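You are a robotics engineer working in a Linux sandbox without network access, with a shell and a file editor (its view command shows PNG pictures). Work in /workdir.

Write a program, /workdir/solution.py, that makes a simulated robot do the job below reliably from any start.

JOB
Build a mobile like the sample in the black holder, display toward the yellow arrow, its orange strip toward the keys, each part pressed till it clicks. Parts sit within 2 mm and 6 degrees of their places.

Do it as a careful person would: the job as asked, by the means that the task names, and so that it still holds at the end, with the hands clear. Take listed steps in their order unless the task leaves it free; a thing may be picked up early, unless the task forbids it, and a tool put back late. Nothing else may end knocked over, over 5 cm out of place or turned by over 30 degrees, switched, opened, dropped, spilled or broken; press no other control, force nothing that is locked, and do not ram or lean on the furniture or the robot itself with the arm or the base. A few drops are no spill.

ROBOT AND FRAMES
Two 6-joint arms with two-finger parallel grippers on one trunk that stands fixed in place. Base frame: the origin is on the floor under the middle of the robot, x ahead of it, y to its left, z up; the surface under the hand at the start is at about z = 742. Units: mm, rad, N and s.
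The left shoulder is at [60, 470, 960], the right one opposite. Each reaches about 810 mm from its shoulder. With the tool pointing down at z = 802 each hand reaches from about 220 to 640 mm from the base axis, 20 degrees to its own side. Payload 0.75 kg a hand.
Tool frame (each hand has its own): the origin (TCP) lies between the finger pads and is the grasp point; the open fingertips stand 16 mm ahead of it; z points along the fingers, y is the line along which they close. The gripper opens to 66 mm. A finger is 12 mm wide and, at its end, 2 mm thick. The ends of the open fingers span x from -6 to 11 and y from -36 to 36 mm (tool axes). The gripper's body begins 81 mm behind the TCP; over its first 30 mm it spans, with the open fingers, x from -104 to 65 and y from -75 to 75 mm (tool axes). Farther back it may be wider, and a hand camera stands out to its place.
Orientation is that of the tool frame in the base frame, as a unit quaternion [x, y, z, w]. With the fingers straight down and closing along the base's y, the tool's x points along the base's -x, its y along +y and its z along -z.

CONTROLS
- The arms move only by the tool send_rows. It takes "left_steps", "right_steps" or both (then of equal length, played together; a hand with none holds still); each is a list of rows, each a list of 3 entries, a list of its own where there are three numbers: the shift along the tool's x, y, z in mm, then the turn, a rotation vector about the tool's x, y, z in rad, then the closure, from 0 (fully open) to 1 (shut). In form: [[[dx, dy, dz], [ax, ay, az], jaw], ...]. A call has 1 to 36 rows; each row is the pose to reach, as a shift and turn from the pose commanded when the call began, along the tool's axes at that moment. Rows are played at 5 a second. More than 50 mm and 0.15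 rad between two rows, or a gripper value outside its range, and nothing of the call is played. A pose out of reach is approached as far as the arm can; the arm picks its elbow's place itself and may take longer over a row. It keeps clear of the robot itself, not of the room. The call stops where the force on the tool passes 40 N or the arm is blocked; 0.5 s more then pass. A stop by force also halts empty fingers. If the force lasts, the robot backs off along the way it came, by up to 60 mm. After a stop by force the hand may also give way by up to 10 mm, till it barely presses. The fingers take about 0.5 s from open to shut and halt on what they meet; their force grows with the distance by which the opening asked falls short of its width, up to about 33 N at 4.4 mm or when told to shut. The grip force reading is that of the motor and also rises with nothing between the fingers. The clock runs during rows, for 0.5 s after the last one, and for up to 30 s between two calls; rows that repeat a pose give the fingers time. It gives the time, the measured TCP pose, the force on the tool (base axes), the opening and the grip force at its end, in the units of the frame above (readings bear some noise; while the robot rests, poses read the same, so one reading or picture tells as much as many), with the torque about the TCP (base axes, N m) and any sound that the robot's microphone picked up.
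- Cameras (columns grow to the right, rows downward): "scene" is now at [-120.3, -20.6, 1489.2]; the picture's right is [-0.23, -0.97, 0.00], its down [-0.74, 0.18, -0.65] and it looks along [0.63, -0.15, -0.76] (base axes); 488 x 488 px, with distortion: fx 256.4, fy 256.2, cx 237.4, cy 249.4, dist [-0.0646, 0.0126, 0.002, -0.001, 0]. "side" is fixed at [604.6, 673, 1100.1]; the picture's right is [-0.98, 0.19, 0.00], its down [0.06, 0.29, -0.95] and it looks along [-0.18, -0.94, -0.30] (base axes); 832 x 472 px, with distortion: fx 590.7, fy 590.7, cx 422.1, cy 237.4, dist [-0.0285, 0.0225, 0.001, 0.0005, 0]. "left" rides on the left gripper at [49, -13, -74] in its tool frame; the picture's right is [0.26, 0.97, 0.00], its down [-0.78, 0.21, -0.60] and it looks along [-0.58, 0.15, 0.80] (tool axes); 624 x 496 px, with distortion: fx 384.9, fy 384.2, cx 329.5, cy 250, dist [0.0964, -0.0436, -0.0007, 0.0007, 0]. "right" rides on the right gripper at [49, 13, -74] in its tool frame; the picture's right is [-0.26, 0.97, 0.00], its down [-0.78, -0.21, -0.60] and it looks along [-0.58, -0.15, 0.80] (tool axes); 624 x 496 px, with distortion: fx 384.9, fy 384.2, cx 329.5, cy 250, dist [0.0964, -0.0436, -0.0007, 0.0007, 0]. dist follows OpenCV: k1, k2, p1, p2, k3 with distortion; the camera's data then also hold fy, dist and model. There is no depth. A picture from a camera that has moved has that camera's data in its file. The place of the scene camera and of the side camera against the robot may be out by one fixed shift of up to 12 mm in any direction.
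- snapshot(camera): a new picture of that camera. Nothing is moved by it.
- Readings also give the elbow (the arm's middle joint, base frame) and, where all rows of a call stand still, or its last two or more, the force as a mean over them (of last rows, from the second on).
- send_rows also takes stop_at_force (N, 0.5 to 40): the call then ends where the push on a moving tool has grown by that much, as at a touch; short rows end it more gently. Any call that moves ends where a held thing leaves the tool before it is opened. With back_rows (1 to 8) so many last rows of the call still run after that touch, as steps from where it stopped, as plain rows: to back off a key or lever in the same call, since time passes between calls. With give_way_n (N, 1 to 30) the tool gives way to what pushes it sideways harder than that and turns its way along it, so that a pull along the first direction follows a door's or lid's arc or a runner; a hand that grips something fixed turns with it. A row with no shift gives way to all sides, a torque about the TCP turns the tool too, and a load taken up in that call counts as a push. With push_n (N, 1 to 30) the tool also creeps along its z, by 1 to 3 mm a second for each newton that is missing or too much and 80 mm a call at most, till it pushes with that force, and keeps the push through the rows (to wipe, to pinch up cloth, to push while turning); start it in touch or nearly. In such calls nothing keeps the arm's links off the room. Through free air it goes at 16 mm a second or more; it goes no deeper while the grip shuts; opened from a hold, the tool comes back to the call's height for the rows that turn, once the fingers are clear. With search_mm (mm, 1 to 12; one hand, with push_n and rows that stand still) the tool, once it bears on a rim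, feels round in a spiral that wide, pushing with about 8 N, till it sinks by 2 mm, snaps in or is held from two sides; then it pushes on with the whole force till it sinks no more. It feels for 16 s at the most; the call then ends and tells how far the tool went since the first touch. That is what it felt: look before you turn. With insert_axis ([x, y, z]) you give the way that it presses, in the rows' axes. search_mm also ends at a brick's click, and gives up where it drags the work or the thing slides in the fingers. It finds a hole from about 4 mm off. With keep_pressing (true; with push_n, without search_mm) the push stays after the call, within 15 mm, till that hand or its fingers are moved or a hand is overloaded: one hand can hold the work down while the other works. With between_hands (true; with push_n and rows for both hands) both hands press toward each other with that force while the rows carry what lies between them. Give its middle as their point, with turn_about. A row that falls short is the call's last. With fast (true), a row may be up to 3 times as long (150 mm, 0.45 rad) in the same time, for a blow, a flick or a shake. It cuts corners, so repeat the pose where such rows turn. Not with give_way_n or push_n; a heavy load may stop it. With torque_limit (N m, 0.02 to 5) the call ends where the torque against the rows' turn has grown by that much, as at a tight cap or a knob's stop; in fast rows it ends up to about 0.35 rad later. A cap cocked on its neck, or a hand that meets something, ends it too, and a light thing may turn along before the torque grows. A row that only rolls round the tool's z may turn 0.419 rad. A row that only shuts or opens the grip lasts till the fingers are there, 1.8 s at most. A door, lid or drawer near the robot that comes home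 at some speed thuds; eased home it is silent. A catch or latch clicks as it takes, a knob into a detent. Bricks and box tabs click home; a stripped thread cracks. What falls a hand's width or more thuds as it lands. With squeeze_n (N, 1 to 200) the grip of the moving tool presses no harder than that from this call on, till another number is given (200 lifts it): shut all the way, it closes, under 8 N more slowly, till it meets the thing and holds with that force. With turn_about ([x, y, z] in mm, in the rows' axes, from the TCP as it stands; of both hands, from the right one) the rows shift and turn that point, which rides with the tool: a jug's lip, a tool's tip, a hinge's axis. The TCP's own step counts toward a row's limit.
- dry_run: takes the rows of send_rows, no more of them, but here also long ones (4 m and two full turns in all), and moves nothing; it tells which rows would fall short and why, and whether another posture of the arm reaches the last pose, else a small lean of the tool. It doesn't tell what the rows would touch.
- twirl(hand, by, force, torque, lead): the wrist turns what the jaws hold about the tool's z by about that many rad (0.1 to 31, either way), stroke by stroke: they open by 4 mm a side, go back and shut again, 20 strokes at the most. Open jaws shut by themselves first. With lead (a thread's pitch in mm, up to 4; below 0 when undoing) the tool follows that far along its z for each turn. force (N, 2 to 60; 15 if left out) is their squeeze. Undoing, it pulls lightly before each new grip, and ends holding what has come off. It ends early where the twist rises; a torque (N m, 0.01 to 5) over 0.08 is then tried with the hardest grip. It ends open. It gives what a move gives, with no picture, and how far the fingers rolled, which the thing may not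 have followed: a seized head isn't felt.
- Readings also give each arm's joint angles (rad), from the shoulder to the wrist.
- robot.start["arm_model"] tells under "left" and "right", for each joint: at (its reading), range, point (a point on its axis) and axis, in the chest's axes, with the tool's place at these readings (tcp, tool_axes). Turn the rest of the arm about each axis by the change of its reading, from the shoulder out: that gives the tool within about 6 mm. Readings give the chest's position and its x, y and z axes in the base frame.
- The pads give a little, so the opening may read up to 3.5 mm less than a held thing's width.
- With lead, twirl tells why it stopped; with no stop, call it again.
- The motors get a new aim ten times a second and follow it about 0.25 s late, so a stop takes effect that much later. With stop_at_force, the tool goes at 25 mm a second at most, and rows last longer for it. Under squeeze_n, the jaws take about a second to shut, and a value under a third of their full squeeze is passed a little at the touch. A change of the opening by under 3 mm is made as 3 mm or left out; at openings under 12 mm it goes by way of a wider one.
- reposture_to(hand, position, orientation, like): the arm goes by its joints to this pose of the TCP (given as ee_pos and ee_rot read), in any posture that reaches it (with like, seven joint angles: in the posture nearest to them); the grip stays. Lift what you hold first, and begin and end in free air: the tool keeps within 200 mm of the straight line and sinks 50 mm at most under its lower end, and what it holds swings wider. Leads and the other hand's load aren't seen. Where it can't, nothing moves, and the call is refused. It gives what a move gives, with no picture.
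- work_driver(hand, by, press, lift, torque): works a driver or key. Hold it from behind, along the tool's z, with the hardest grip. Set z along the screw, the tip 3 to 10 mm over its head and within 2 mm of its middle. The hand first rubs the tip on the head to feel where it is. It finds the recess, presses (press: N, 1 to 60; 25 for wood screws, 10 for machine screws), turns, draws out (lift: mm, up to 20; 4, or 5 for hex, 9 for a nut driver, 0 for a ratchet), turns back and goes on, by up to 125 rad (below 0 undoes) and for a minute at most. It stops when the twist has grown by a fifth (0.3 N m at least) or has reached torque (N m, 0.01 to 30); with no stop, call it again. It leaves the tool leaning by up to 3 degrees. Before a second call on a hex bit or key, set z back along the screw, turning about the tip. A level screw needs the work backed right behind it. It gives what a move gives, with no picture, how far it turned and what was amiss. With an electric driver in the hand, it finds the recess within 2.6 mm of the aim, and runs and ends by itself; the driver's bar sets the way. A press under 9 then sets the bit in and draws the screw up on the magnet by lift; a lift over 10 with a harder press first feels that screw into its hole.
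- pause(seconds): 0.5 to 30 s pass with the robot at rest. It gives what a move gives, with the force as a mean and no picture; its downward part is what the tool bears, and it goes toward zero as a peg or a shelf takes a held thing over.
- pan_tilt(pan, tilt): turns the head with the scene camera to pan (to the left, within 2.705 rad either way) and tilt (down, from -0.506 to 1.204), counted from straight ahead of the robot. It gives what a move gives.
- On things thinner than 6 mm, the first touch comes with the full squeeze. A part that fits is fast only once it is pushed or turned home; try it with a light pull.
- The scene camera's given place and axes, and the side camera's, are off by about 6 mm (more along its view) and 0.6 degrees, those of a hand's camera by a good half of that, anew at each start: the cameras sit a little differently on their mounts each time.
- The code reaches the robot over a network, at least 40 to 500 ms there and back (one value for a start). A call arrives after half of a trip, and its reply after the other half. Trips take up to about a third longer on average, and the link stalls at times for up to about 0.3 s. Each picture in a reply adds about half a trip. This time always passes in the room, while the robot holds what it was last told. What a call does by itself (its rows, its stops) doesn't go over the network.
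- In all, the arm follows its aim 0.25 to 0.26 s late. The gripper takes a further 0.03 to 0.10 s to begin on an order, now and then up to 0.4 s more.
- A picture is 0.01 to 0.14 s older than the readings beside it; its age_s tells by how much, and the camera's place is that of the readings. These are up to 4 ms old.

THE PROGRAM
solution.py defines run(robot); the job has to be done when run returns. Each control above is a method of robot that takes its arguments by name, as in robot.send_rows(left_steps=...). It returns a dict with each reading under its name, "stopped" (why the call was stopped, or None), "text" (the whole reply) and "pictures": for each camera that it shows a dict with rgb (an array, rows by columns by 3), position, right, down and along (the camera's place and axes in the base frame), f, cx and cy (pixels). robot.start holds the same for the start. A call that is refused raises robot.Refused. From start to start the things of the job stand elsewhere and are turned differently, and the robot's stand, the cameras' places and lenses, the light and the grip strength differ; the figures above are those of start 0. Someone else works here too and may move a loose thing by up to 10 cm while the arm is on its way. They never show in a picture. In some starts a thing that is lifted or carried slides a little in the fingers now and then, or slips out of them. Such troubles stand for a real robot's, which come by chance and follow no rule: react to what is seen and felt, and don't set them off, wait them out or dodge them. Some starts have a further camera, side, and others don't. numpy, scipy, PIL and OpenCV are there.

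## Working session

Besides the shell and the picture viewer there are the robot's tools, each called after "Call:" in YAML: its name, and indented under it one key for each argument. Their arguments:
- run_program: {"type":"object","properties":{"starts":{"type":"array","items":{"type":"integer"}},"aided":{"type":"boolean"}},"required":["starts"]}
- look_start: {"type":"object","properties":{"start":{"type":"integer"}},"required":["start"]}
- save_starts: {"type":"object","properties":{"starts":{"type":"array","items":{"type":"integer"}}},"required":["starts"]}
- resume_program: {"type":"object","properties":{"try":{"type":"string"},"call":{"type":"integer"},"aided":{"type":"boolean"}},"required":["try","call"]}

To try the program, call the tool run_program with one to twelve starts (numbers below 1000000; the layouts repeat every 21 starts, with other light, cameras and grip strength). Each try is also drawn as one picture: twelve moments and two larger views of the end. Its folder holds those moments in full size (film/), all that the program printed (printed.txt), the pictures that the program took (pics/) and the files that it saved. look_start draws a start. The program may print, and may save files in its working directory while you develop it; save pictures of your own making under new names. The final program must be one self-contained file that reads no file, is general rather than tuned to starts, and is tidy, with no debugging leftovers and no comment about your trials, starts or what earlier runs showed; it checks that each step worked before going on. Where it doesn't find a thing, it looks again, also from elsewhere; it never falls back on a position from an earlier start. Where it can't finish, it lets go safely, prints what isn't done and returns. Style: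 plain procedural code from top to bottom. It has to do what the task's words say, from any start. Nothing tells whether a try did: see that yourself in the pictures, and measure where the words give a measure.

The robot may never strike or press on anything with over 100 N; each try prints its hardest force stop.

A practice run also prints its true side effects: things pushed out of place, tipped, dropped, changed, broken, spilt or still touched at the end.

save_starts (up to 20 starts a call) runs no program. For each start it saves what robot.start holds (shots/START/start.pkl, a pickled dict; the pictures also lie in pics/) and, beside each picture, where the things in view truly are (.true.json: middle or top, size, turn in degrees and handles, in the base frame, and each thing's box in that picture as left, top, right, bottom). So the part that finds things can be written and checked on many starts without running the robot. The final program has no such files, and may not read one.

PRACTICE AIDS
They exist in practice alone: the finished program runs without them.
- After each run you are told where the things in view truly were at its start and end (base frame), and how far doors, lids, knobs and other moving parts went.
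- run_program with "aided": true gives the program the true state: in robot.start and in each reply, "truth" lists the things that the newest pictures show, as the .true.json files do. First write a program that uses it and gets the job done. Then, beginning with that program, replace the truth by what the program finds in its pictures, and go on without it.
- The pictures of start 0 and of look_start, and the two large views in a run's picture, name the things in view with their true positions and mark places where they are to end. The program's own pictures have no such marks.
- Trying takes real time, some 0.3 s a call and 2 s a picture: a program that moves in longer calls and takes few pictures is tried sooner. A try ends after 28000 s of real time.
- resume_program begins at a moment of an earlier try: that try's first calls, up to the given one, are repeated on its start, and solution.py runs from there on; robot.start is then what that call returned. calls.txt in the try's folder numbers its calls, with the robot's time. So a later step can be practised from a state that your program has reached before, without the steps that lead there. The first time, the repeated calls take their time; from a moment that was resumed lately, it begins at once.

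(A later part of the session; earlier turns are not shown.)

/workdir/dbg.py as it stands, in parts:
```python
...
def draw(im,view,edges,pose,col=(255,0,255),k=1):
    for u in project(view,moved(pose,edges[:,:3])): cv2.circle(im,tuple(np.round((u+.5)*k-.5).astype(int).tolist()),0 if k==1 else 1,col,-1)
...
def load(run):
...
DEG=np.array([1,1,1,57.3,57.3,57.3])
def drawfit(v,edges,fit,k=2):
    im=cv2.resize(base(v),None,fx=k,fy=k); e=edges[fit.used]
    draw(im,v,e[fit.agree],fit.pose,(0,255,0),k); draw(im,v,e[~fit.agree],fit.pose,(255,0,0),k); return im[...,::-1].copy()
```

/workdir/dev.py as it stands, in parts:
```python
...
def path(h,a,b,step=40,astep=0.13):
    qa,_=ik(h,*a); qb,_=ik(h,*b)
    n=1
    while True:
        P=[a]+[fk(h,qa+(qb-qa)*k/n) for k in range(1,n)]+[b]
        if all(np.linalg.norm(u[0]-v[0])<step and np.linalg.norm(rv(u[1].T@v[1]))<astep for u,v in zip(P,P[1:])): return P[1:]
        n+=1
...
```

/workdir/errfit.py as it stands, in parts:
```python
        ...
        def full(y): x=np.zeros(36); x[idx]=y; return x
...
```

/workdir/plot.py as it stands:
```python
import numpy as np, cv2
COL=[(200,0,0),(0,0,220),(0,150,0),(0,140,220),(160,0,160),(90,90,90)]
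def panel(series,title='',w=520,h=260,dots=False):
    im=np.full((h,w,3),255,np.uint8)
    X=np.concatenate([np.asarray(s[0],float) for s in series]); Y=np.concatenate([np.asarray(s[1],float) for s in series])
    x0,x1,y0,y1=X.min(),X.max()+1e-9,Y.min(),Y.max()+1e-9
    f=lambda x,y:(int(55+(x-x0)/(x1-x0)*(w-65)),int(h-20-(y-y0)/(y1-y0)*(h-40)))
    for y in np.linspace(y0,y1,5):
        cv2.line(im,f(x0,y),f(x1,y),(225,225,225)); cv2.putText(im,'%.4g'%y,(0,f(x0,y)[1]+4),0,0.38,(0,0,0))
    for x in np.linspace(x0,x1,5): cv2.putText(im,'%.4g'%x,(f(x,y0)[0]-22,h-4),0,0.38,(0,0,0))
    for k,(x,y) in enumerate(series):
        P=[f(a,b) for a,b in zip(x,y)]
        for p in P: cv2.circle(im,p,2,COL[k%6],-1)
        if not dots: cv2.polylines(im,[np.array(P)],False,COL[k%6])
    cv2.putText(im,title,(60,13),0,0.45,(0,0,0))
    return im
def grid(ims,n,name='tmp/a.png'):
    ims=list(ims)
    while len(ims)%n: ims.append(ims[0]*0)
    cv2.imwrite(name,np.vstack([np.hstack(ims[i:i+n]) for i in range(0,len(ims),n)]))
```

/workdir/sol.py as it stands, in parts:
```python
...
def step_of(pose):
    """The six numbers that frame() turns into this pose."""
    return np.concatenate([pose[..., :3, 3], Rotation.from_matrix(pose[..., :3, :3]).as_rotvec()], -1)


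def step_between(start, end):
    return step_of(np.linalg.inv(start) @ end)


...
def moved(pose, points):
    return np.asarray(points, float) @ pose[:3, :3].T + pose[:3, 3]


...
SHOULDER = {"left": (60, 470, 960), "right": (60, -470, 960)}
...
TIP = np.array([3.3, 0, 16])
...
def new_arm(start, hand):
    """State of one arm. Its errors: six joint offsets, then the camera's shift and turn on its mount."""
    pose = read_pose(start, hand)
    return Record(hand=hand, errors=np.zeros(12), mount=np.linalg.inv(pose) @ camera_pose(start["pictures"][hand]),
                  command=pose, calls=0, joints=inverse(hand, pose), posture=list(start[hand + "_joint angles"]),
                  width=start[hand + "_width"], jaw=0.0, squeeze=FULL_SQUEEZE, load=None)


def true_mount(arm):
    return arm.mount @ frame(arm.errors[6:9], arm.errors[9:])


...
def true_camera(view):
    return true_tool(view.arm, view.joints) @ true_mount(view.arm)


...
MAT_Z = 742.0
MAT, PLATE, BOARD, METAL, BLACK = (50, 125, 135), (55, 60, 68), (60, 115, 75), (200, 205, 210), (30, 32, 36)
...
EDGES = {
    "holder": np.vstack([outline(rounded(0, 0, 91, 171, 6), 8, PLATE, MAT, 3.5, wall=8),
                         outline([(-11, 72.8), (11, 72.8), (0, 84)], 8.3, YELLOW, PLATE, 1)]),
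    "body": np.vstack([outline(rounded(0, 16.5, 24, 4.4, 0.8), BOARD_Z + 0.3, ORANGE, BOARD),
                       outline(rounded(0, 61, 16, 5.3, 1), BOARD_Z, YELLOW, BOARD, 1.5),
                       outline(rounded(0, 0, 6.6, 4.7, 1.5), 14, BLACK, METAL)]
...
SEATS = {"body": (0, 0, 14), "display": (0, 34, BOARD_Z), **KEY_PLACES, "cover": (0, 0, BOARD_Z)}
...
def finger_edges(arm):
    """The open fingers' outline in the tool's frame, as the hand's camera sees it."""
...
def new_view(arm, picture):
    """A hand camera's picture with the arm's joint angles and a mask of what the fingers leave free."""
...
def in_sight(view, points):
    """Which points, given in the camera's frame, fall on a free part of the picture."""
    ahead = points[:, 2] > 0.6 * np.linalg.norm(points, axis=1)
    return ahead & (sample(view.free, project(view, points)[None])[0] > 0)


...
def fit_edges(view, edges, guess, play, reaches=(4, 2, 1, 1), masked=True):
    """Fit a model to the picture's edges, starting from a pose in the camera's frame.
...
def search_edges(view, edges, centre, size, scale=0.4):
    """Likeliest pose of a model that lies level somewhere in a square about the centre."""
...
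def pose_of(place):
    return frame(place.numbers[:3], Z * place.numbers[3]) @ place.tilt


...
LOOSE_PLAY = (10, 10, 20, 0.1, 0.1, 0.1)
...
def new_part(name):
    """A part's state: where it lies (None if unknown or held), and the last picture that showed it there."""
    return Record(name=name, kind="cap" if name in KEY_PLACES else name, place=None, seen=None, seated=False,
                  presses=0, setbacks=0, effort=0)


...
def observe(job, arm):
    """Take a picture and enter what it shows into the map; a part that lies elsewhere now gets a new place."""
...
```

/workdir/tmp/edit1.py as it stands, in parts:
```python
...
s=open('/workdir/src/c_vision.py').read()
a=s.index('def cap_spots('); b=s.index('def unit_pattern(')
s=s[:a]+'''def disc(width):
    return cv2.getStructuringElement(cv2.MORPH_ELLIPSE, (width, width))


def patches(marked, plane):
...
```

View /workdir/tmp/a.png

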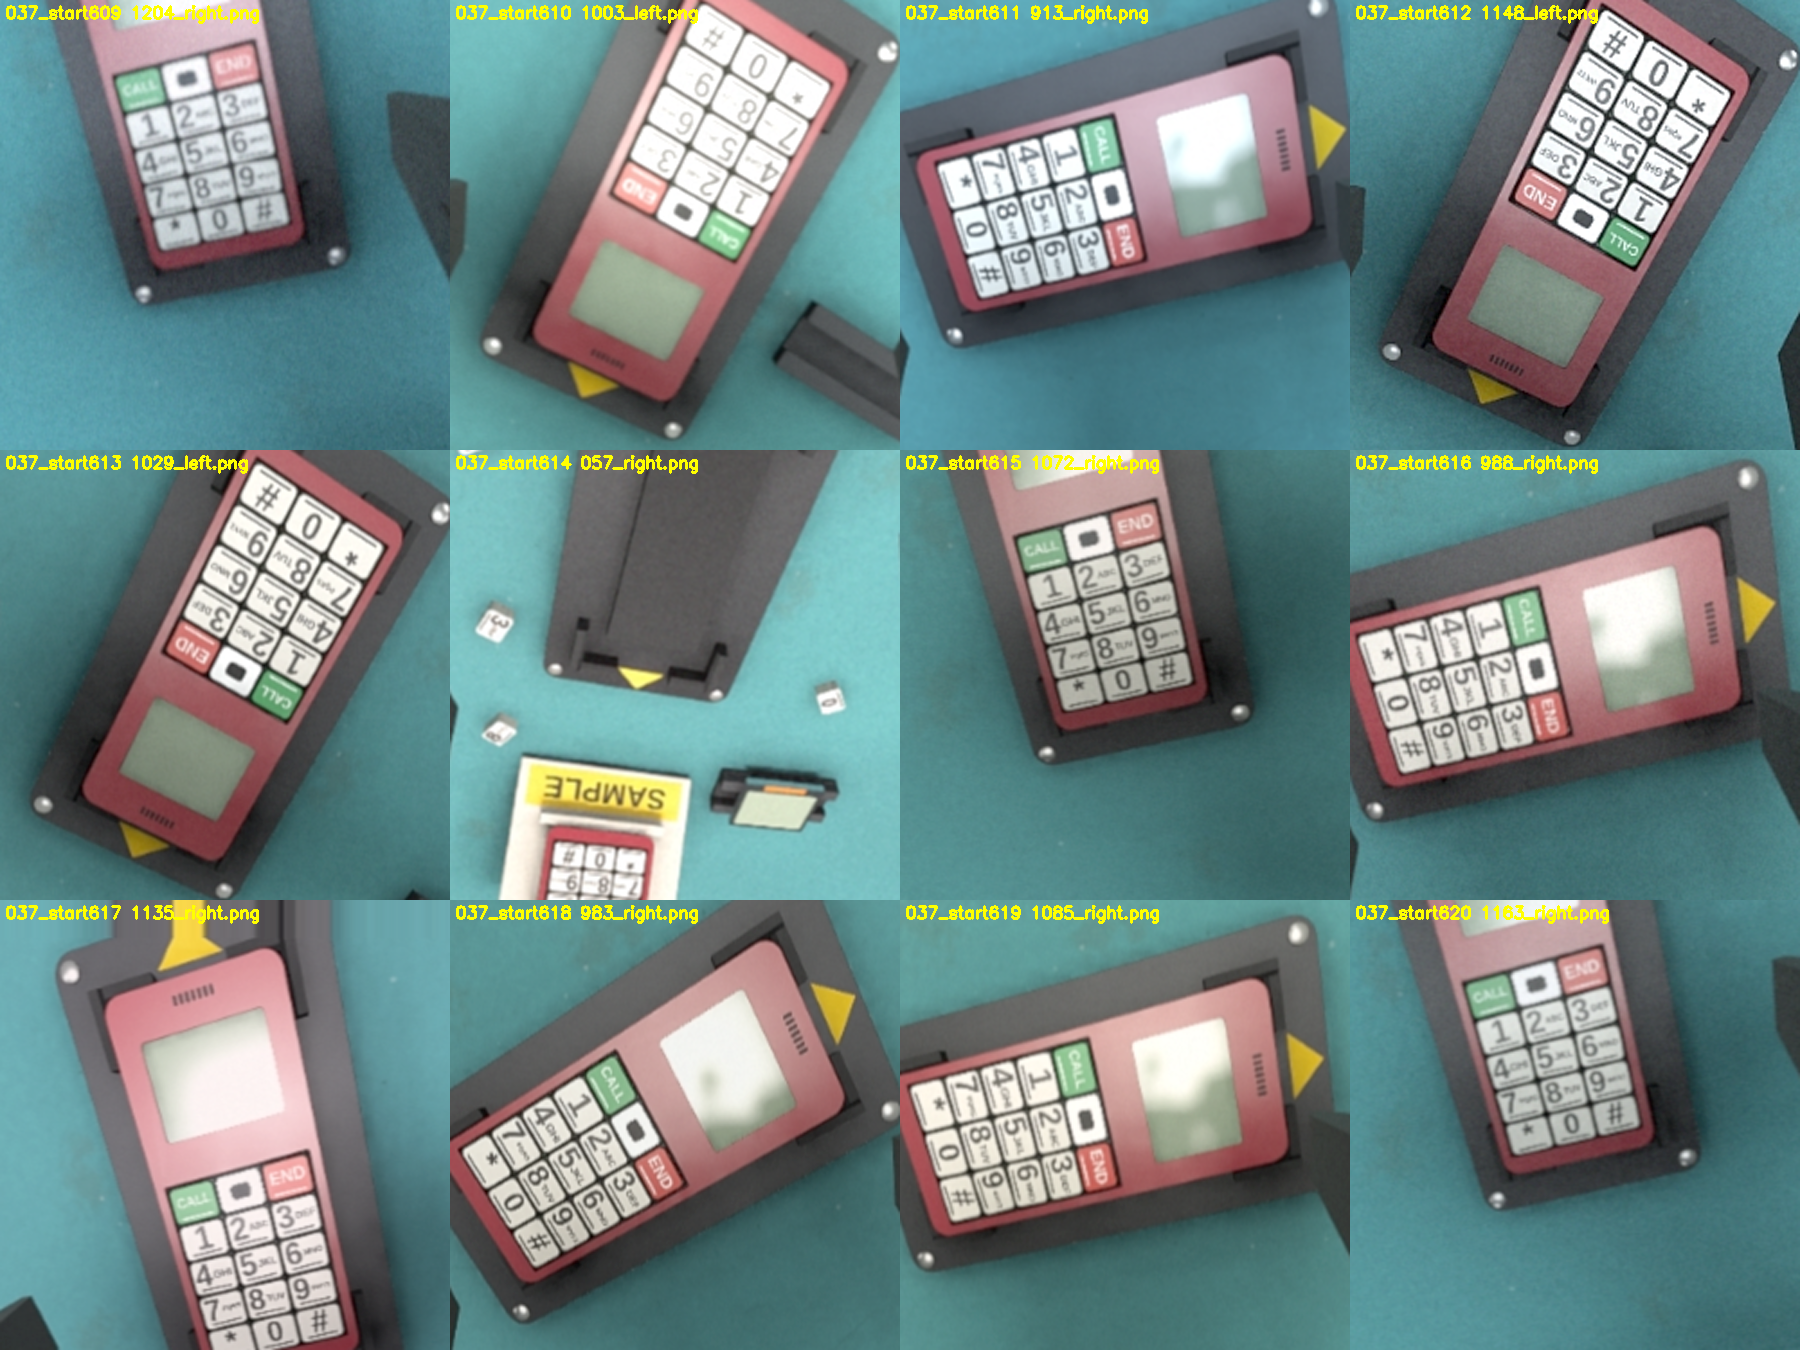

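```bash
cd /workdir && cat > t100.py <<'E'
import sys,glob,cv2,numpy as np,os
d=sys.argv[1]
fs=sorted(f for f in glob.glob(d+'/pics/*.png') if f.endswith(('left.png','right.png')) and not os.path.basename(f).startswith('000'))
ims=[]
for f in fs[int(sys.argv[2]):int(sys.argv[3])]:
    im=cv2.resize(cv2.imread(f),(468,372),interpolation=cv2.INTER_AREA)
    cv2.putText(im,os.path.basename(f),(5,18),0,0.55,(0,255,255),2); ims.append(im)
ims+=[0*ims[0]]*(-len(ims)%4)
cv2.imwrite('tmp/b.png',np.vstack([np.hstack(ims[i:i+4]) for i in range(0,len(ims),4)]))
E
python t100.py runs/037_start614 0 13; cat dbg.py | head -60; cat build.py
```

```text
import build; open('/workdir/sol.py','w').write(build.source())
from sol import *
import sol, pickle, time, sys
from plot import grid, panel
np.set_printoptions(precision=2,suppress=True,linewidth=170)
def draw(im,view,edges,pose,col=(255,0,255),k=1):
    for u in project(view,moved(pose,edges[:,:3])): cv2.circle(im,tuple(np.round((u+.5)*k-.5).astype(int).tolist()),0 if k==1 else 1,col,-1)
def base(view):
    im=(np.clip(view.rgb/255,0,1)**0.75*255).astype(np.uint8)
    c,_=cv2.findContours(view.free,cv2.RETR_LIST,cv2.CHAIN_APPROX_SIMPLE); cv2.drawContours(im,c,-1,(255,128,0))
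    return im
def load(run):
    L=pickle.load(open(f'/workdir/runs/{run}/log.pkl','rb')); st=L[0][2]
    job=Record(arms={h:new_arm(st,h) for h in ('left','right')},places=[],sightings=[],mat_z=MAT_Z)
    P=[]; last=st; T={}
    for n,k,r,tag in L:
        if not isinstance(r,dict): continue
        for t in r.get('truth',[]): T[t['name']]=t
        if 'left_width' in r: last=r
        if n=='snapshot' and k['camera'] in job.arms: P.append((k['camera'],r['pictures'][k['camera']],last,tag,r.get('truth')))
    return L,job,P,T
def mk(job,p):
    arm=job.arms[p[0]]; arm.width=p[2][p[0]+'_width']; return new_view(arm,p[1])
NAMES={'body':'keypad phone body','display':'small display','cover':'red front cover'}
KEYS=dict(zip('call end one two three four five six seven eight nine star zero hash'.split(),'call end 1 2 3 4 5 6 7 8 9 * 0 #'.split()))
RUNS=['010_start%d'%s for s in (0,1,3,5,8,13,15,16,18,20)]
def views(run,job):
    L=pickle.load(open(f'/workdir/runs/{run}/log.pkl','rb')); last=L[0][2]; out=[]
    for n,k,r,tag in L:
        if not isinstance(r,dict): continue
        if 'left_width' in r: last=r
        if n=='snapshot' and k['camera'] in job.arms:
            arm=job.arms[k['camera']]; arm.width=last.get(k['camera']+'_width',66); v=new_view(arm,r['pictures'][k['camera']]); v.tag=tag; v.width=arm.width; out.append(v)
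    return out
def ck(path): 
    job=pickle.load(open('/workdir/runs/'+path,'rb')); job.robot=Record(note=lambda *a:None); return job
DEG=np.array([1,1,1,57.3,57.3,57.3])
def drawfit(v,edges,fit,k=2):
    im=cv2.resize(base(v),None,fx=k,fy=k); e=edges[fit.used]
    draw(im,v,e[fit.agree],fit.pose,(0,255,0),k); draw(im,v,e[~fit.agree],fit.pose,(255,0,0),k); return im[...,::-1].copy()
import glob,re,sys,shutil,os
def source(): return ''.join(open(f).read() for f in sorted(glob.glob('/workdir/src/*.py'))).rstrip()+'\n'
def final():
    out=[]; indent=None
    for line in source().split('\n'):
        depth=len(line)-len(line.lstrip())
        if indent is not None and depth<=indent: indent=None
        if line.endswith('# dev-block'): indent=depth; continue
        if line.endswith('# dev'): continue
        out.append(line[4:] if indent is not None else line)
    return '\n'.join(out)
def dev(ck=None):
    open('/workdir/sol.py','w').write(source())
    open('/workdir/solution.py','w').write(f'''import sys
sys.path.insert(0,'/workdir')
import sol, harness
def run(robot):
    spy=harness.Spy(robot,{ck!r},{float(os.environ.get('INJECT',0))})
    kinds={os.environ.get('SCEN','').split()!r}
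    if kinds:
        import scen; scen.install(spy,kinds[int(spy.rng.integers(len(kinds)))])
    try: sol.run(spy)
    finally: spy.save()
''')
if __name__=='__main__':
    if sys.argv[1:]==['final']: open('/workdir/solution.py','w').write(final())
    else: dev(*sys.argv[1:])
```

View /workdir/tmp/b.png

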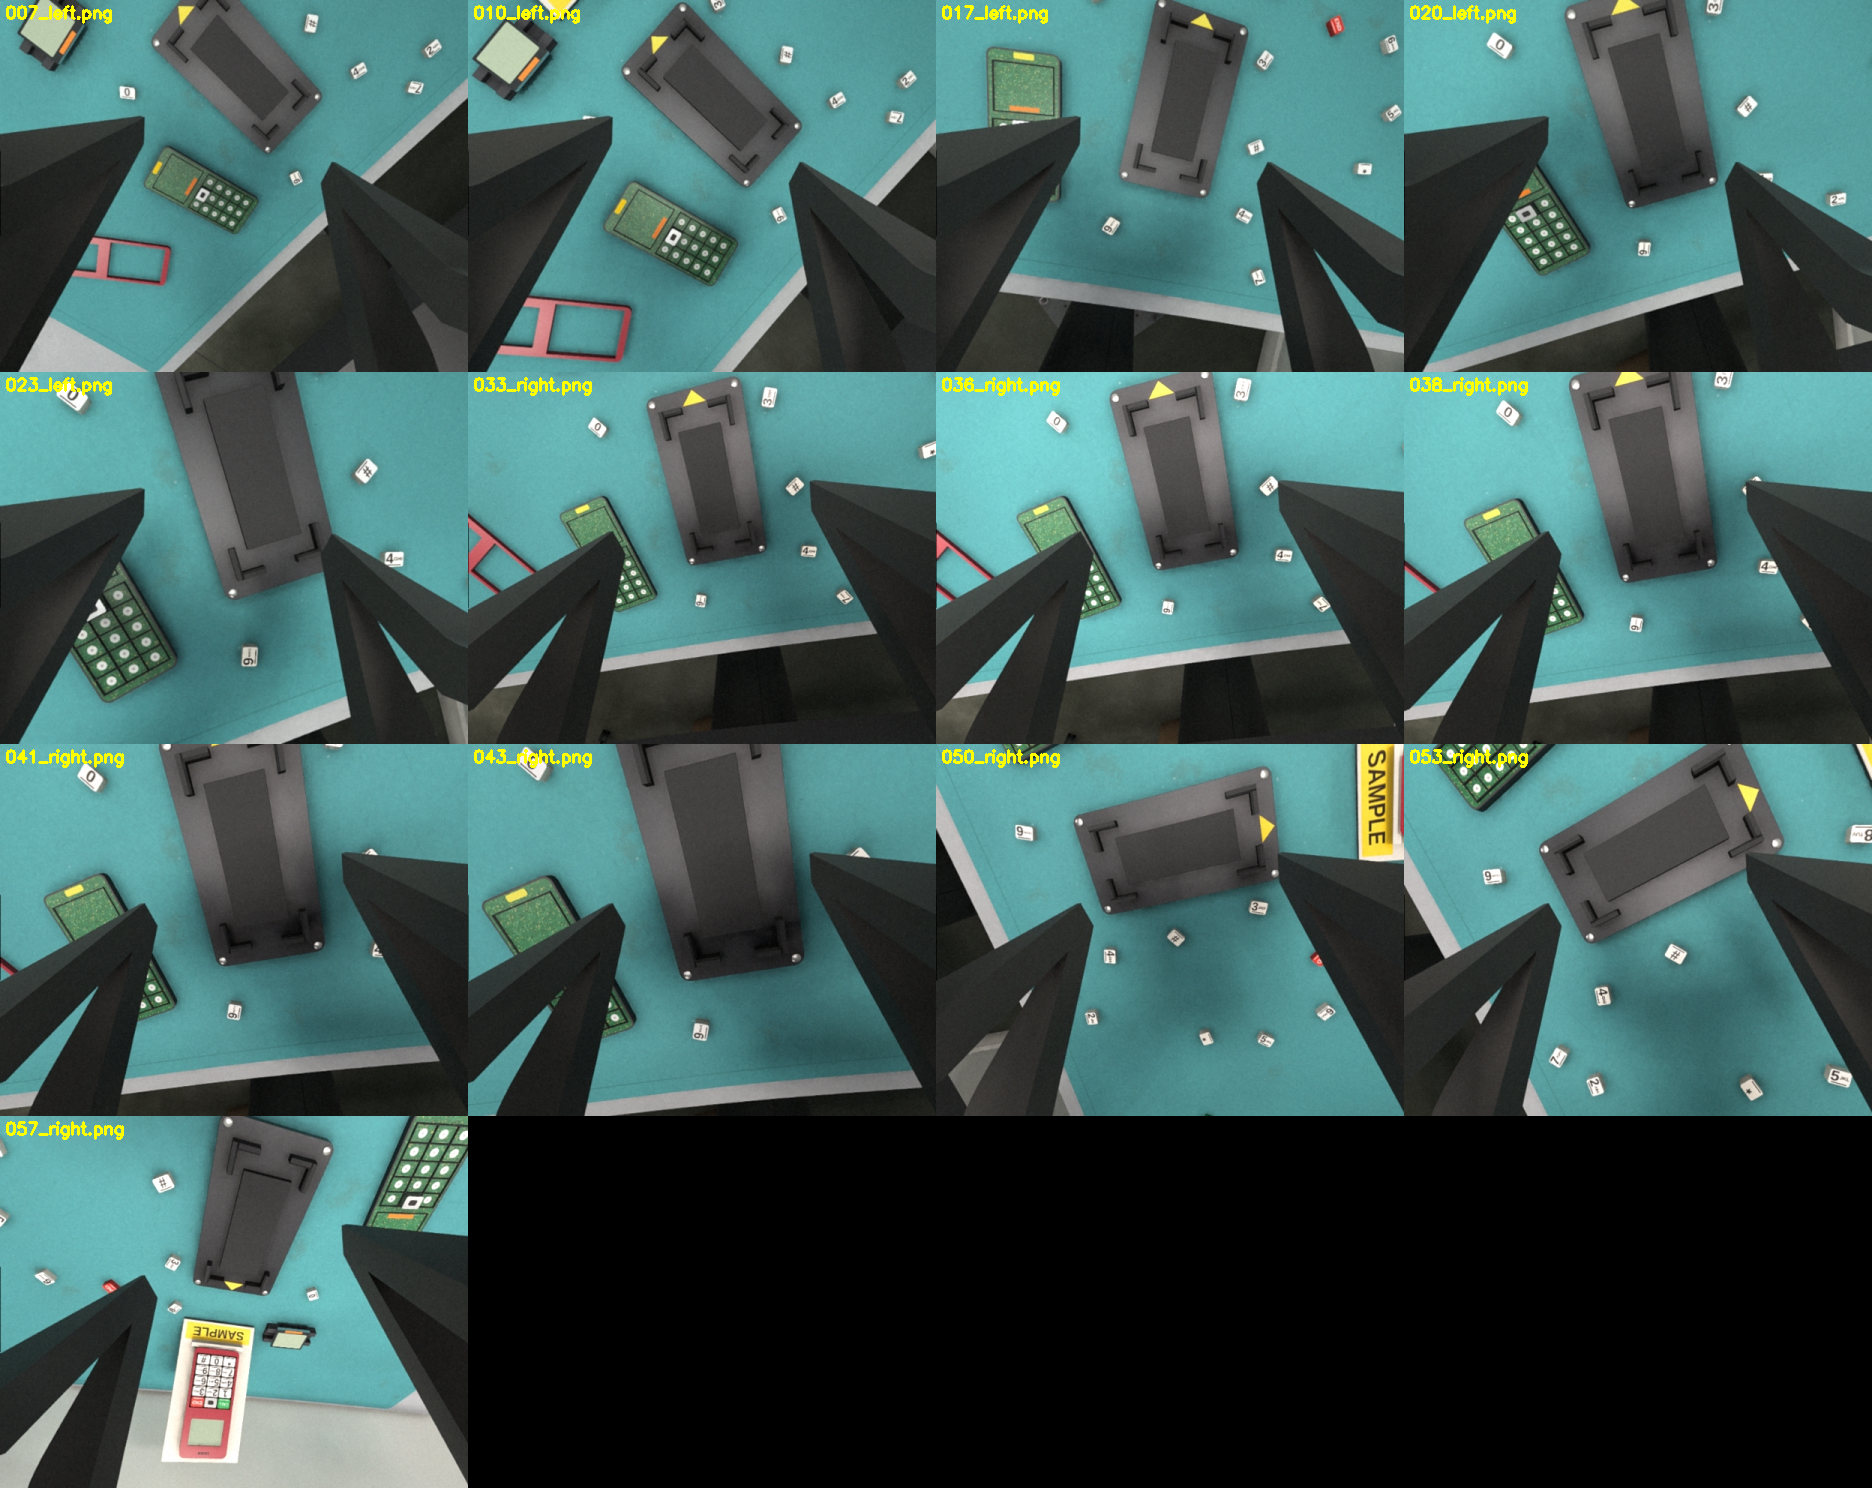

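```bash
cd /workdir && cat runs/037_start614/pics/033_right.json; echo; cat runs/037_start614/pics/000_right.json; echo; cat harness.py | head -70; ls shots | head -30
```

```text
{"position": [492.7, -60.5, 1063.3], "right": [-0.2468, -0.9652, -0.0863], "down": [-0.9228, 0.2069, 0.325], "along": [-0.2958, 0.1599, -0.9418], "f": 384.9, "cx": 329.5, "cy": 250.0, "fy": 384.2, "dist": [0.0964, -0.0436, -0.0007, 0.0007, 0], "model": "radial", "age_s": 0.035}
{"position": [341.7, -239.8, 1102.0], "right": [0.2511, 0.9679, -0.0146], "down": [0.7866, -0.1952, 0.5859], "along": [0.5641, -0.1586, -0.8103], "f": 384.9, "cx": 329.5, "cy": 250.0, "fy": 384.2, "dist": [0.0964, -0.0436, -0.0007, 0.0007, 0], "model": "radial", "age_s": 0.019}
# dev only: logs every call of the program
import pickle, time, numpy as np
class Spy:
    def __init__(s,robot,ck=None,inject=0): s.inject=inject; s.load=None; s.due=None; s.rng=np.random.default_rng(int(abs(robot.start['left_ee_pos'][0]*1000+robot.start['right_ee_pos'][2]*77))); s.drops={}; s._r=robot; s.start=robot.start; s.Refused=robot.Refused; s.log=[('start',{},robot.start,'')]; s.tag=''; s.t0=time.time(); s.ck=ck; s.n=0; s.now=robot.start; s.start=pickle.load(open('/workdir/runs/'+ck.split('/')[0]+'/log.pkl','rb'))[0][2] if ck else robot.start
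    def __getattr__(s,n):
        f=getattr(s._r,n)
        def call(**k):
            fake=s.fault(k) if n=='send_rows' and s.inject else None
            r=f(**k); s.n+=1
            if fake:
                r=dict(r); r['stopped']='dropped on purpose (practice)'; print('  [drop]',fake,'call',s.n)
            s.log.append((n,k,r,s.tag)); return r
        return call
    def fault(s,k):
        # practice only: open the jaws in mid-carry, to exercise the recovery from slips
        job=s.__dict__.get('job')
        if not job: return None
        key=next(iter(k)); arm=job.arms[key[:-6]]
        if not arm.load or arm.jaw<1: return None
        name=arm.load.part.name
        if arm.load is not s.load:
            s.load=arm.load; p=s.inject*(1 if arm.load.part.kind=='cap' else 0.6)*(0.25**s.drops.get(name,0))
            s.due=int(s.rng.choice([1,2,2,3,3,3,4,4,5,6,7])) if s.rng.random()<p else None
        if s.due is None: return None
        s.due-=1
        if s.due>=0: return None
        s.due=None; rows=k[key]; i=int(s.rng.integers(len(rows))); jaw=max(0.0,1-(arm.width+5)/66)
        j=min(i+1,len(rows)-1)
        k[key]=rows[:i]+[[*rows[i][:2],jaw],[*rows[j][:2],jaw],[*rows[j][:2],jaw]]+[[*rows[j][:2],1.0]]*4
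        s.drops[name]=s.drops.get(name,0)+1
        return name
    def note(s,n,x): s.log.append((n,{'n':s.n},pickle.loads(pickle.dumps(x)),s.tag))
    def resumed(s,job):
        if not s.ck: return job
        job=pickle.load(open('/workdir/runs/'+s.ck,'rb')); job.robot=s; s.n=job.n
        for a in job.arms.values(): a.__dict__.setdefault('squeeze',200.0)
        import sol; sol.take_reading(job,{**s.now,'text':''}) if 'left_ee_pos' in s.now else None
        return job
    def checkpoint(s,job,name):
        if 'hook' in s.__dict__ and name!='last' and name not in s.__dict__.setdefault('hooked',set()): s.hooked.add(name); s.job=job; s.hook(job,name)
        name={'*':'star','#':'hash'}.get(name,name); parts=[job.holder,*job.parts.values()]; seen=[p.seen for p in parts]
        for p in parts: p.seen=None
        job.robot=None; job.n=s.n; pickle.dump(job,open(f'ck_{name}.pkl','wb')); job.robot=s
        for p,v in zip(parts,seen): p.seen=v
        s.note('checkpoint',name); s.job=job
    def save(s):
        if 'job' in s.__dict__: s.checkpoint(s.job,'last')
        pickle.dump(s.log,open('log.pkl','wb')); print('calls',s.n,'real %.0fs cpu %.0fs'%(time.time()-s.t0,time.process_time()))
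0
1
10
11
12
13
14
15
16
17
18
19
2
20
3
4
5
6
7
8
9
```

Call:
save_starts:
  starts: [614]

```text
shots/614: start.pkl, pics/000_scene.true.json, pics/000_right.true.json, pics/000_left.true.json, pics/000_side.true.json
```

```bash
cd /workdir && cat > t101.py <<'E'
# replay the calibration stage of a final run from its saved pictures
from dbg import *
import glob,json,os
def pics(run):
    out=[]
    for f in sorted(glob.glob(f'runs/{run}/pics/*.json'),key=lambda f:int(os.path.basename(f).split('_')[0])):
        b=os.path.basename(f)[:-5]; n,c=b.split('_')
        if c in('left','right') and '.' not in c:
            p=json.load(open(f)); p['rgb']=cv2.imread(f[:-4]+'png')[...,::-1].copy(); out.append((int(n),c,p))
    return out
def newjob(st):
    job=Record(robot=None, arms={hand: new_arm(st, hand) for hand in SHOULDER}, places=[], sightings=[],
                 mat_z=MAT_Z, holder=new_part("holder"), parts={name: new_part(name) for name in SEATS}, rest=None,
                 overview=None, lost_at={}, blanks=[], clicks=0, pops=0, popped_at=np.eye(4))
    return job
def feed(job,c,p):
    job.robot=Record(snapshot=lambda camera:{'text':'','pictures':{c:p}},note=lambda *a:None)
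    return observe(job,job.arms[c])
if __name__=='__main__':
    st=pickle.load(open('shots/614/start.pkl','rb')); job=newjob(st)
    for n,c,p in pics('037_start614'):
        if n==0: continue
        if c=='right':
            v=new_view(job.arms[c],p); cam=true_camera(v); e=EDGES['holder']; g=np.linalg.inv(cam)@pose_of(job.holder.place)
            print('   in sight',in_sight(v,moved(g,e[:,:3])).mean())
            for h in (-20,0,20):
                gs=search_edges(v,e,job.holder.place.numbers[:3]+Z*h,260); f=fit_edges(v,e,np.linalg.inv(cam)@gs,LOOSE_PLAY,(8,4,2,1,1))
                if f: print('   h',h,'share %.2f seen %.2f'%(f.share,f.seen),step_of(cam@f.pose)*DEG,'zz %.3f'%(cam@f.pose)[2,2])
        v=feed(job,c,p)
        print(n,c,[q.name for q in [job.holder,*job.parts.values()] if q.seen is v],job.arms[c].errors[:6]*57.3,job.arms[c].errors[6:9],[round(s.misfit,1) for s in job.sightings if s.joints is v.joints])
E
python t101.py
```

```text
7 left ['holder', 'body'] [-0.03 -0.04  0.06  0.15  0.18  0.04] [ 3.08 -2.37 -2.38] [np.float64(0.9), np.float64(0.8), np.float64(2.0)]
10 left ['holder', 'body', 'display', '9', '#'] [ 0.02  0.05 -0.12 -0.14  0.19  1.49] [ 2.91 -2.31 -2.43] [np.float64(0.7), np.float64(0.8), np.float64(0.7), np.float64(1.3), np.float64(0.1), np.float64(0.1)]
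17 left ['holder', '3', '4', '7', '9', '#'] [ 0.01  0.27 -0.29 -0.09 -0.05  1.24] [ 3.02 -2.56 -2.43] [np.float64(1.9), np.float64(0.3), np.float64(0.4), np.float64(0.1), np.float64(0.0), np.float64(0.1)]
20 left ['holder', 'body', '9', '0', '#'] [ 0.02  0.22 -0.25 -0.12 -0.04  1.24] [ 3.02 -2.61 -2.44] [np.float64(0.9), np.float64(2.2), np.float64(0.3), np.float64(0.2), np.float64(0.0)]
23 left ['holder', 'body', '9', '0', '#'] [ 0.01  0.2  -0.16 -0.1  -0.16  0.97] [ 3.08 -2.56 -2.44] [np.float64(1.3), np.float64(1.7), np.float64(0.4), np.float64(0.6), np.float64(0.3)]
   in sight 0.9698492462311558
   h -20 share 0.57 seen 0.57 [483.42 -19.05 727.71  16.26  -6.58 -94.42] zz 0.963
   h 0 share 0.84 seen 0.83 [478.13 -24.53 748.03   3.24  -0.34 -92.32] zz 0.999
   h 20 share 0.84 seen 0.83 [478.11 -24.54 748.07   3.28  -0.39 -92.32] zz 0.999
33 right [] [0. 0. 0. 0. 0. 0.] [-0.79 -0.38 -1.63] [np.float64(0.7)]
   in sight 0.9447236180904522
   h -20 share 0.59 seen 0.56 [486.02 -19.6  728.57  17.07  -5.73 -94.07] zz 0.961
   h 0 share 0.79 seen 0.73 [480.45 -25.2  749.11   3.47  -0.45 -92.17] zz 0.999
   h 20 share 0.79 seen 0.73 [480.45 -25.2  749.13   3.47  -0.46 -92.17] zz 0.999
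36 right [] [-0. -0. -0.  0.  0.  0.] [-0.58 -0.66 -0.95] [np.float64(8.2)]
   in sight 0.7738693467336684
   h -20 share 0.47 seen 0.45 [474.62 -16.93 723.99 -15.81  -2.22 -87.97] zz 0.968
   h 0 share 0.81 seen 0.60 [479.83 -26.53 745.02   3.29   0.24 -92.31] zz 0.999
   h 20 share 0.78 seen 0.57 [479.28 -27.67 752.98  -0.98   3.03 -91.26] zz 0.999
38 right [] [-0. -0. -0. -0.  0. -0.] [-0.58 -0.67 -0.94] []
   in sight 0.5678391959798995
   h -20 share 0.51 seen 0.50 [466.13 -17.17 715.82   2.92  -0.62 -92.57] zz 0.999
   h 0 share 0.30 seen 0.28 [463.96 -28.13 738.38  10.07  -6.01 -90.72] zz 0.983
   h 20 share 0.80 seen 0.43 [485.83 -29.06 754.64  -6.58   1.16 -90.27] zz 0.994
41 right [] [ 0.  0. -0. -0. -0. -0.] [-0.57 -0.67 -0.93] []
   in sight 0.5376884422110553
   h -20 share 0.57 seen 0.48 [466.28 -18.36 719.41   2.23  -0.13 -92.48] zz 0.999
   h 0 share 0.95 seen 0.51 [480.32 -28.29 747.7    1.75   0.33 -92.31] zz 1.000
   h 20 share 0.95 seen 0.51 [480.37 -28.31 747.83   1.71   0.33 -92.31] zz 1.000
43 right ['holder'] [ 0.07  0.32  0.59  0.08  0.05 -1.46] [-0.57 -0.68 -0.93] [np.float64(0.1)]
   in sight 0.9547738693467337
   h -20 share 0.63 seen 0.60 [476.62 -33.39 726.48   7.34 -13.79 -88.02] zz 0.970
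   h 0 share 0.88 seen 0.85 [472.67 -29.35 742.87   0.81  -1.16 -90.84] zz 1.000
   h 20 share 0.88 seen 0.85 [472.67 -29.35 742.88   0.82  -1.16 -90.84] zz 1.000
50 right ['holder'] [-0.02  1.29 -1.1  -0.14  0.01 -2.18] [-0.67 -1.31 -0.77] [np.float64(1.8)]
   in sight 0.9045226130653267
   h -20 share 0.53 seen 0.48 [488.51 -22.68 721.14  15.55   3.23 -92.37] zz 0.969
   h 0 share 0.79 seen 0.71 [482.84 -30.22 741.94   0.95  -0.42 -90.86] zz 1.000
   h 20 share 0.87 seen 0.75 [480.78 -31.99 747.77  -0.91  -3.21 -91.06] zz 0.999
53 right ['holder', '2', '4', '7', '9', '*', '#'] [ 0.29  1.45 -1.68 -0.6   0.73 -2.09] [-0.79 -1.15 -0.17] [np.float64(6.0), np.float64(0.2), np.float64(0.5), np.float64(1.1), np.float64(0.5), np.float64(0.2), np.float64(0.1)]
   in sight 0.964824120603015
   h -20 share 0.64 seen 0.64 [493.07 -27.76 737.35  -3.87   8.72 -87.3 ] zz 0.989
   h 0 share 0.99 seen 0.94 [478.59 -29.14 743.33  -0.49   1.44 -89.55] zz 1.000
   h 20 share 0.99 seen 0.94 [478.58 -29.15 743.37  -0.5    1.45 -89.55] zz 1.000
57 right ['holder', 'body', 'display', '3', '#'] [ 0.26  1.25 -1.64 -0.64  0.64 -2.05] [ 0.09 -1.78  1.08] [np.float64(1.3), np.float64(2.7), np.float64(2.6), np.float64(0.3), np.float64(0.5)]
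```

```bash
cd /workdir && grep -n "# dev" src/*.py | cut -c1-200; cat > t102.py <<'E'
from t101 import *
st=pickle.load(open('shots/614/start.pkl','rb')); job=newjob(st); ims=[]
for n,c,p in pics('037_start614'):
    if n==0: continue
    if n in (33,36,53):
        v=new_view(job.arms[c],p); cam=true_camera(v); e=EDGES['holder']
        gs=search_edges(v,e,job.holder.place.numbers[:3],260); f=fit_edges(v,e,np.linalg.inv(cam)@gs,LOOSE_PLAY,(8,4,2,1,1))
        im=drawfit(v,e,f,3)[:960,500:1500]
        fe=finger_edges(job.arms[c]); ff=fit_edges(v,fe,np.linalg.inv(true_mount(job.arms[c])),(4, 4, 4, 0.01, 0.01, 0.01),(7, 3, 1, 1), masked=False)
        print(n,ff.share,step_of(true_mount(job.arms[c])@ff.pose)*DEG)
        im=drawfit(v,e,f,3); draw(im,v,fe[ff.used][ff.agree],ff.pose,(0,255,255),3); draw(im,v,fe[ff.used][~ff.agree],ff.pose,(255,0,255),3)
        ims.append(im[:900,400:1650])
    v=feed(job,c,p)
cv2.imwrite('tmp/a.png',np.vstack(ims[:2]))
E
python t102.py
```

```text
src/c_vision.py:127:                  used=used, agree=agree,  # dev
src/e_motion.py:181:        job.robot.note("state", (arm.hand, tool_now(arm), arm.joints, inverse(arm.hand, arm.command), arm.load and arm.load.pose))  # dev
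src/f_survey.py:48:        job.robot.note("load", (load.part.name, match.score, step_between(load.pose, pose)))  # dev
src/f_survey.py:54:        job.robot.note("load", (load.part.name, fit and fit.share, fit and step_between(load.pose, pose)))  # dev
src/f_survey.py:108:    job.robot.note("phone", fit and (fit.share, fit.used.sum()))  # dev
src/f_survey.py:115:            job.robot.note("seated", (key, match.score, step_between(guess, match.pose)))  # dev
src/f_survey.py:163:    job.robot.note("large", (part.name, fit and fit.share))  # dev
src/f_survey.py:201:            job.robot.note("known", (part.name, match.score, step_between(pose_of(part.place), match.pose), distance(camera, match.pose)))  # dev
src/f_survey.py:256:    job.robot.note("observe", ([(part.name, round(sighting.misfit, 1)) for part, _, sighting in entries], [e[0].name for e in strays], arm.errors, job.mat_z, {p.name: p.place.numbe
src/g_assemble.py:194:    job.robot.note("grip", (part.name, miss, miss_of(arm, tool, TIP), arm.width, grip.opening))  # dev
src/g_assemble.py:255:    job.robot.note("set_in", (part.name, fall, miss, step_between(pose, tool_now(arm) @ load.pose)))  # dev
src/g_assemble.py:271:    job.robot.note("plan", (part.name, arm.hand, direct, grip.heading, grip.cost, step_of(grip.tool), pose_of(part.place)))  # dev
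src/g_assemble.py:287:        job.robot.note("plan", (part.name + " roll" * bool(rolls) + " stray", arm.hand, False, grip.heading, grip.cost, step_of(grip.tool), pose))  # dev
src/g_assemble.py:334:    job.robot.note("lies", (part.name, part.presses, step_between(seat, pose)))  # dev
src/g_assemble.py:339:    job.robot.note("touch", (part.name, miss_of(arm, pose @ tool, corner)))  # dev
src/g_assemble.py:346:        job.robot.note("push", (part.name, forces, miss_of(arm, seat @ tool, corner), job.clicks - clicks))  # dev
src/g_assemble.py:359:        job.robot.note("lies", (body.name, 0, offset))  # dev
src/g_assemble.py:396:    job.robot.tag = part.name  # dev
src/g_assemble.py:434:    job = robot.resumed(job)  # dev
src/g_assemble.py:438:        if not job.holder.place:  # dev-block
src/g_assemble.py:446:            part.effort or robot.checkpoint(job, part.name)  # dev
33 0.84375 [-1.82  0.14  0.72  0.09 -0.46  0.32]
36 0.84375 [ 1.19 -0.65 -3.07  0.26  0.06 -0.35]
53 1.0 [ 1.65 -0.97 -4.32  0.28 -0.23 -0.6 ]
```

View /workdir/tmp/a.png

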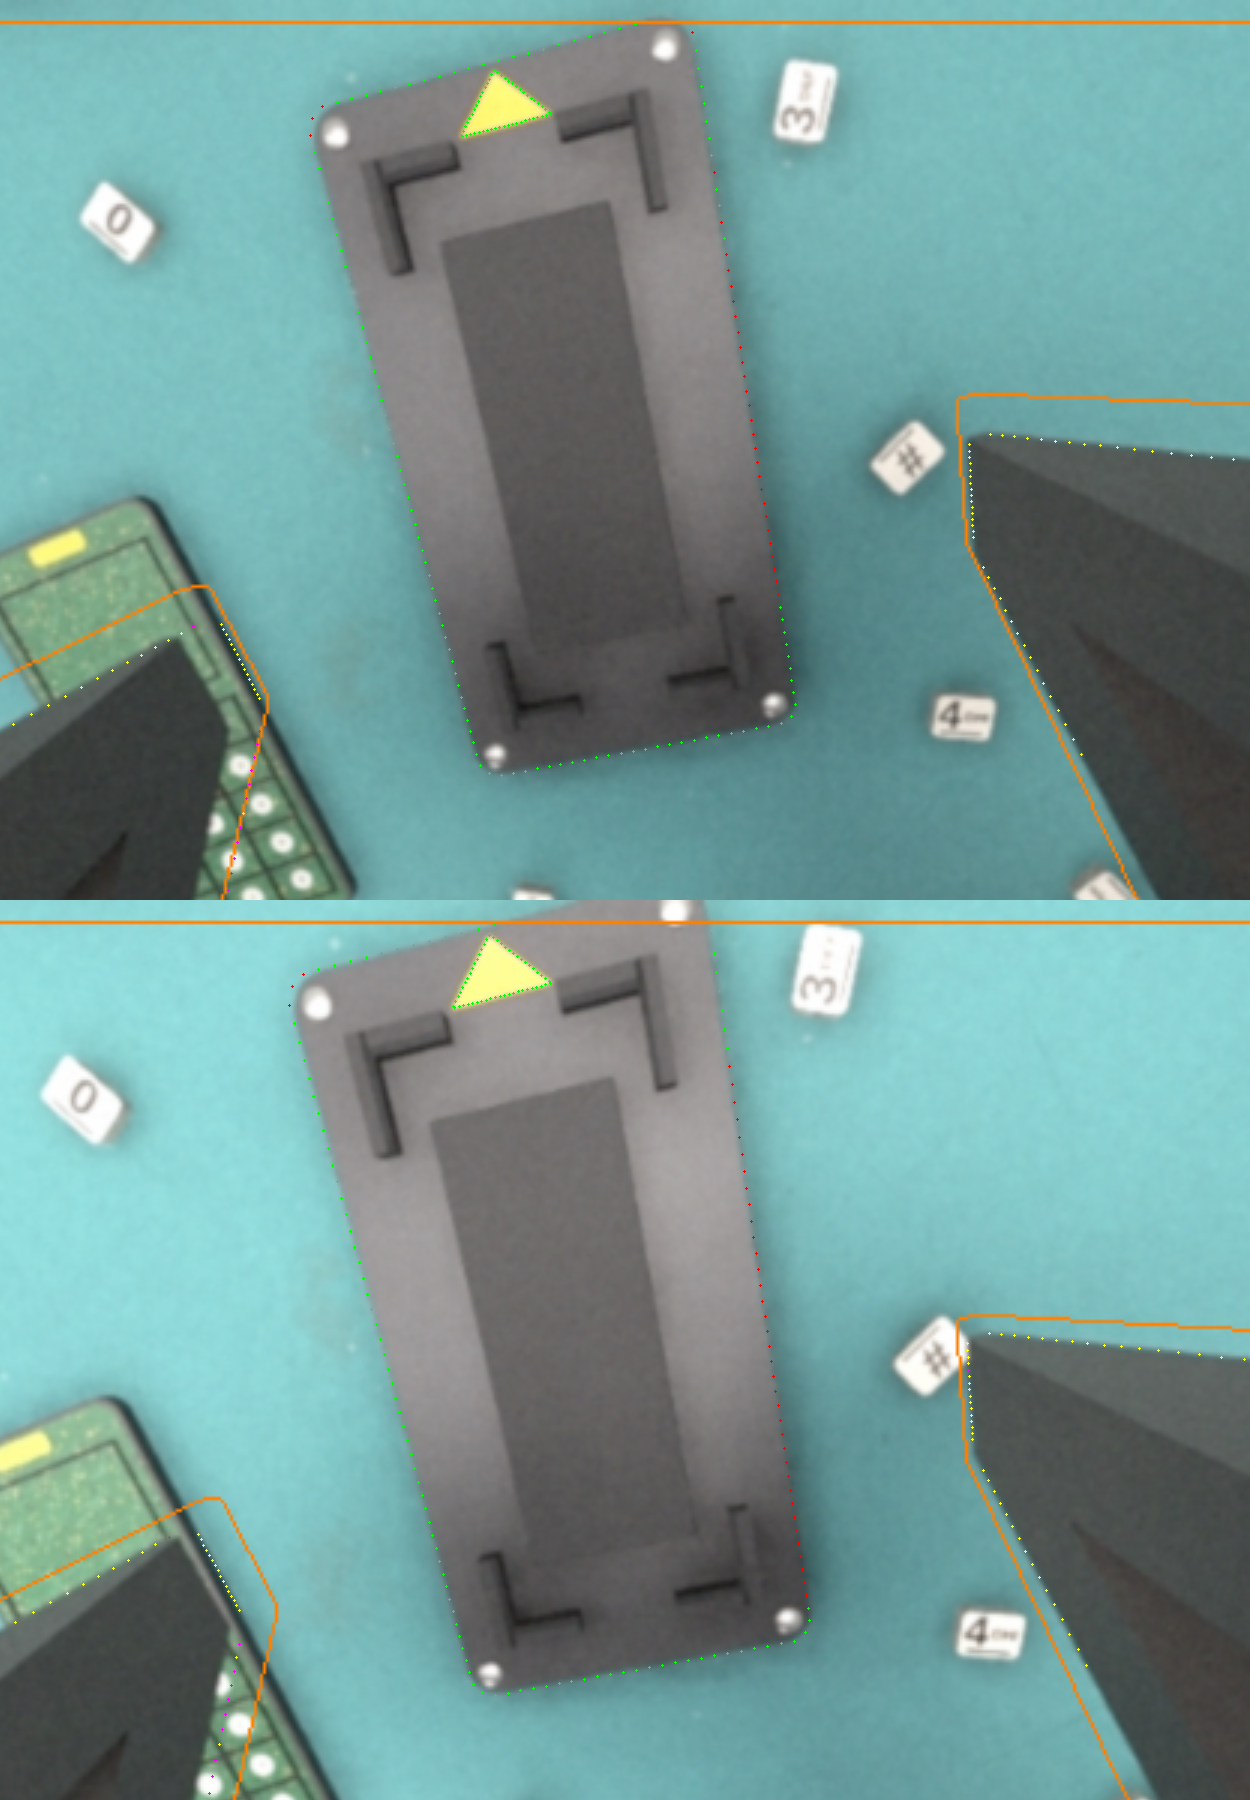

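```bash
cd /workdir && nproc && cp -r src src_ctx10 && ls runs | sed 's/_start.*//' | sort | uniq -c | tail -16; cat > t103.py <<'E'
# finger and holder fit statistics over the first pictures of many runs
from t101 import *
import multiprocessing as mp
st=pickle.load(open('shots/614/start.pkl','rb'))
def first(run,count):
    out=[]
    fs=sorted((f for f in glob.glob(f'runs/{run}/pics/*.json') if f.endswith(('left.json','right.json'))),key=lambda f:int(os.path.basename(f).split('_')[0]))
    for f in fs:
        n,c=os.path.basename(f)[:-5].split('_')
        if int(n)==0: continue
        p=json.load(open(f)); p['rgb']=cv2.imread(f[:-4]+'png')[...,::-1].copy(); out.append((int(n),c,p))
        if len(out)==count: break
    return out
DIRS={'old':np.subtract(PLATE,MAT),'a':(0.5,-0.6,-0.6),'b':(0.7,-0.5,-0.5),'c':(0.8,-0.42,-0.42)}
def one(run):
    cv2.setNumThreads(1); job=newjob(st); F=[];H=[]
    for n,c,p in first(run,13):
        arm=job.arms[c]; v=new_view(arm,p)
        ff=fit_edges(v,finger_edges(arm),np.linalg.inv(arm.mount),(4, 4, 4, 0.01, 0.01, 0.01),(7, 3, 1, 1), masked=False)
        F.append((run,n,c,ff.share,step_of(arm.mount@ff.pose),moved(ff.pose,TIP)))
        feed(job,c,p)
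    for n,c,p in first(run,13):
        v=new_view(job.arms[c],p); cam=true_camera(v); g=np.linalg.inv(cam)@pose_of(job.holder.place); e=EDGES['holder'].copy()
        if in_sight(v,moved(g,e[:,:3])).mean()<0.75: continue
        row={}
        for k,d in DIRS.items():
            e[e[:,9]>0,6:9]=np.array(d)/np.linalg.norm(d)
            gs=search_edges(v,e,job.holder.place.numbers[:3]+(8,-5,0),500 if n%2 else 260); f=fit_edges(v,e,np.linalg.inv(cam)@gs,LOOSE_PLAY,(8,4,2,1,1))
            row[k]=(f.share,step_between(g,f.pose)) if f else (0,np.full(6,99.))
        H.append((run,n,c,row))
    return F,H
if __name__=='__main__':
    runs=sorted(os.path.basename(d) for r in ('027','028','029','030','031','034','036','037') for d in glob.glob(f'runs/{r}_*'))
    with mp.Pool() as P: R=P.map(one,runs,1)
    pickle.dump(R,open('tmp/t103.pkl','wb')); print(len(R))
E
OMP_NUM_THREADS=1 OPENBLAS_NUM_THREADS=1 timeout 3000 python t103.py
```

```text
2
     12 022
      1 023
      1 024
     12 025
     12 026
     12 027
     12 028
     12 029
     12 030
     12 031
      1 032
      1 033
     12 034
      1 035
      9 036
     12 037
Still running in the background as job /tmp/bash_jobs.1000/f795112c346c (pid 12100).
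```

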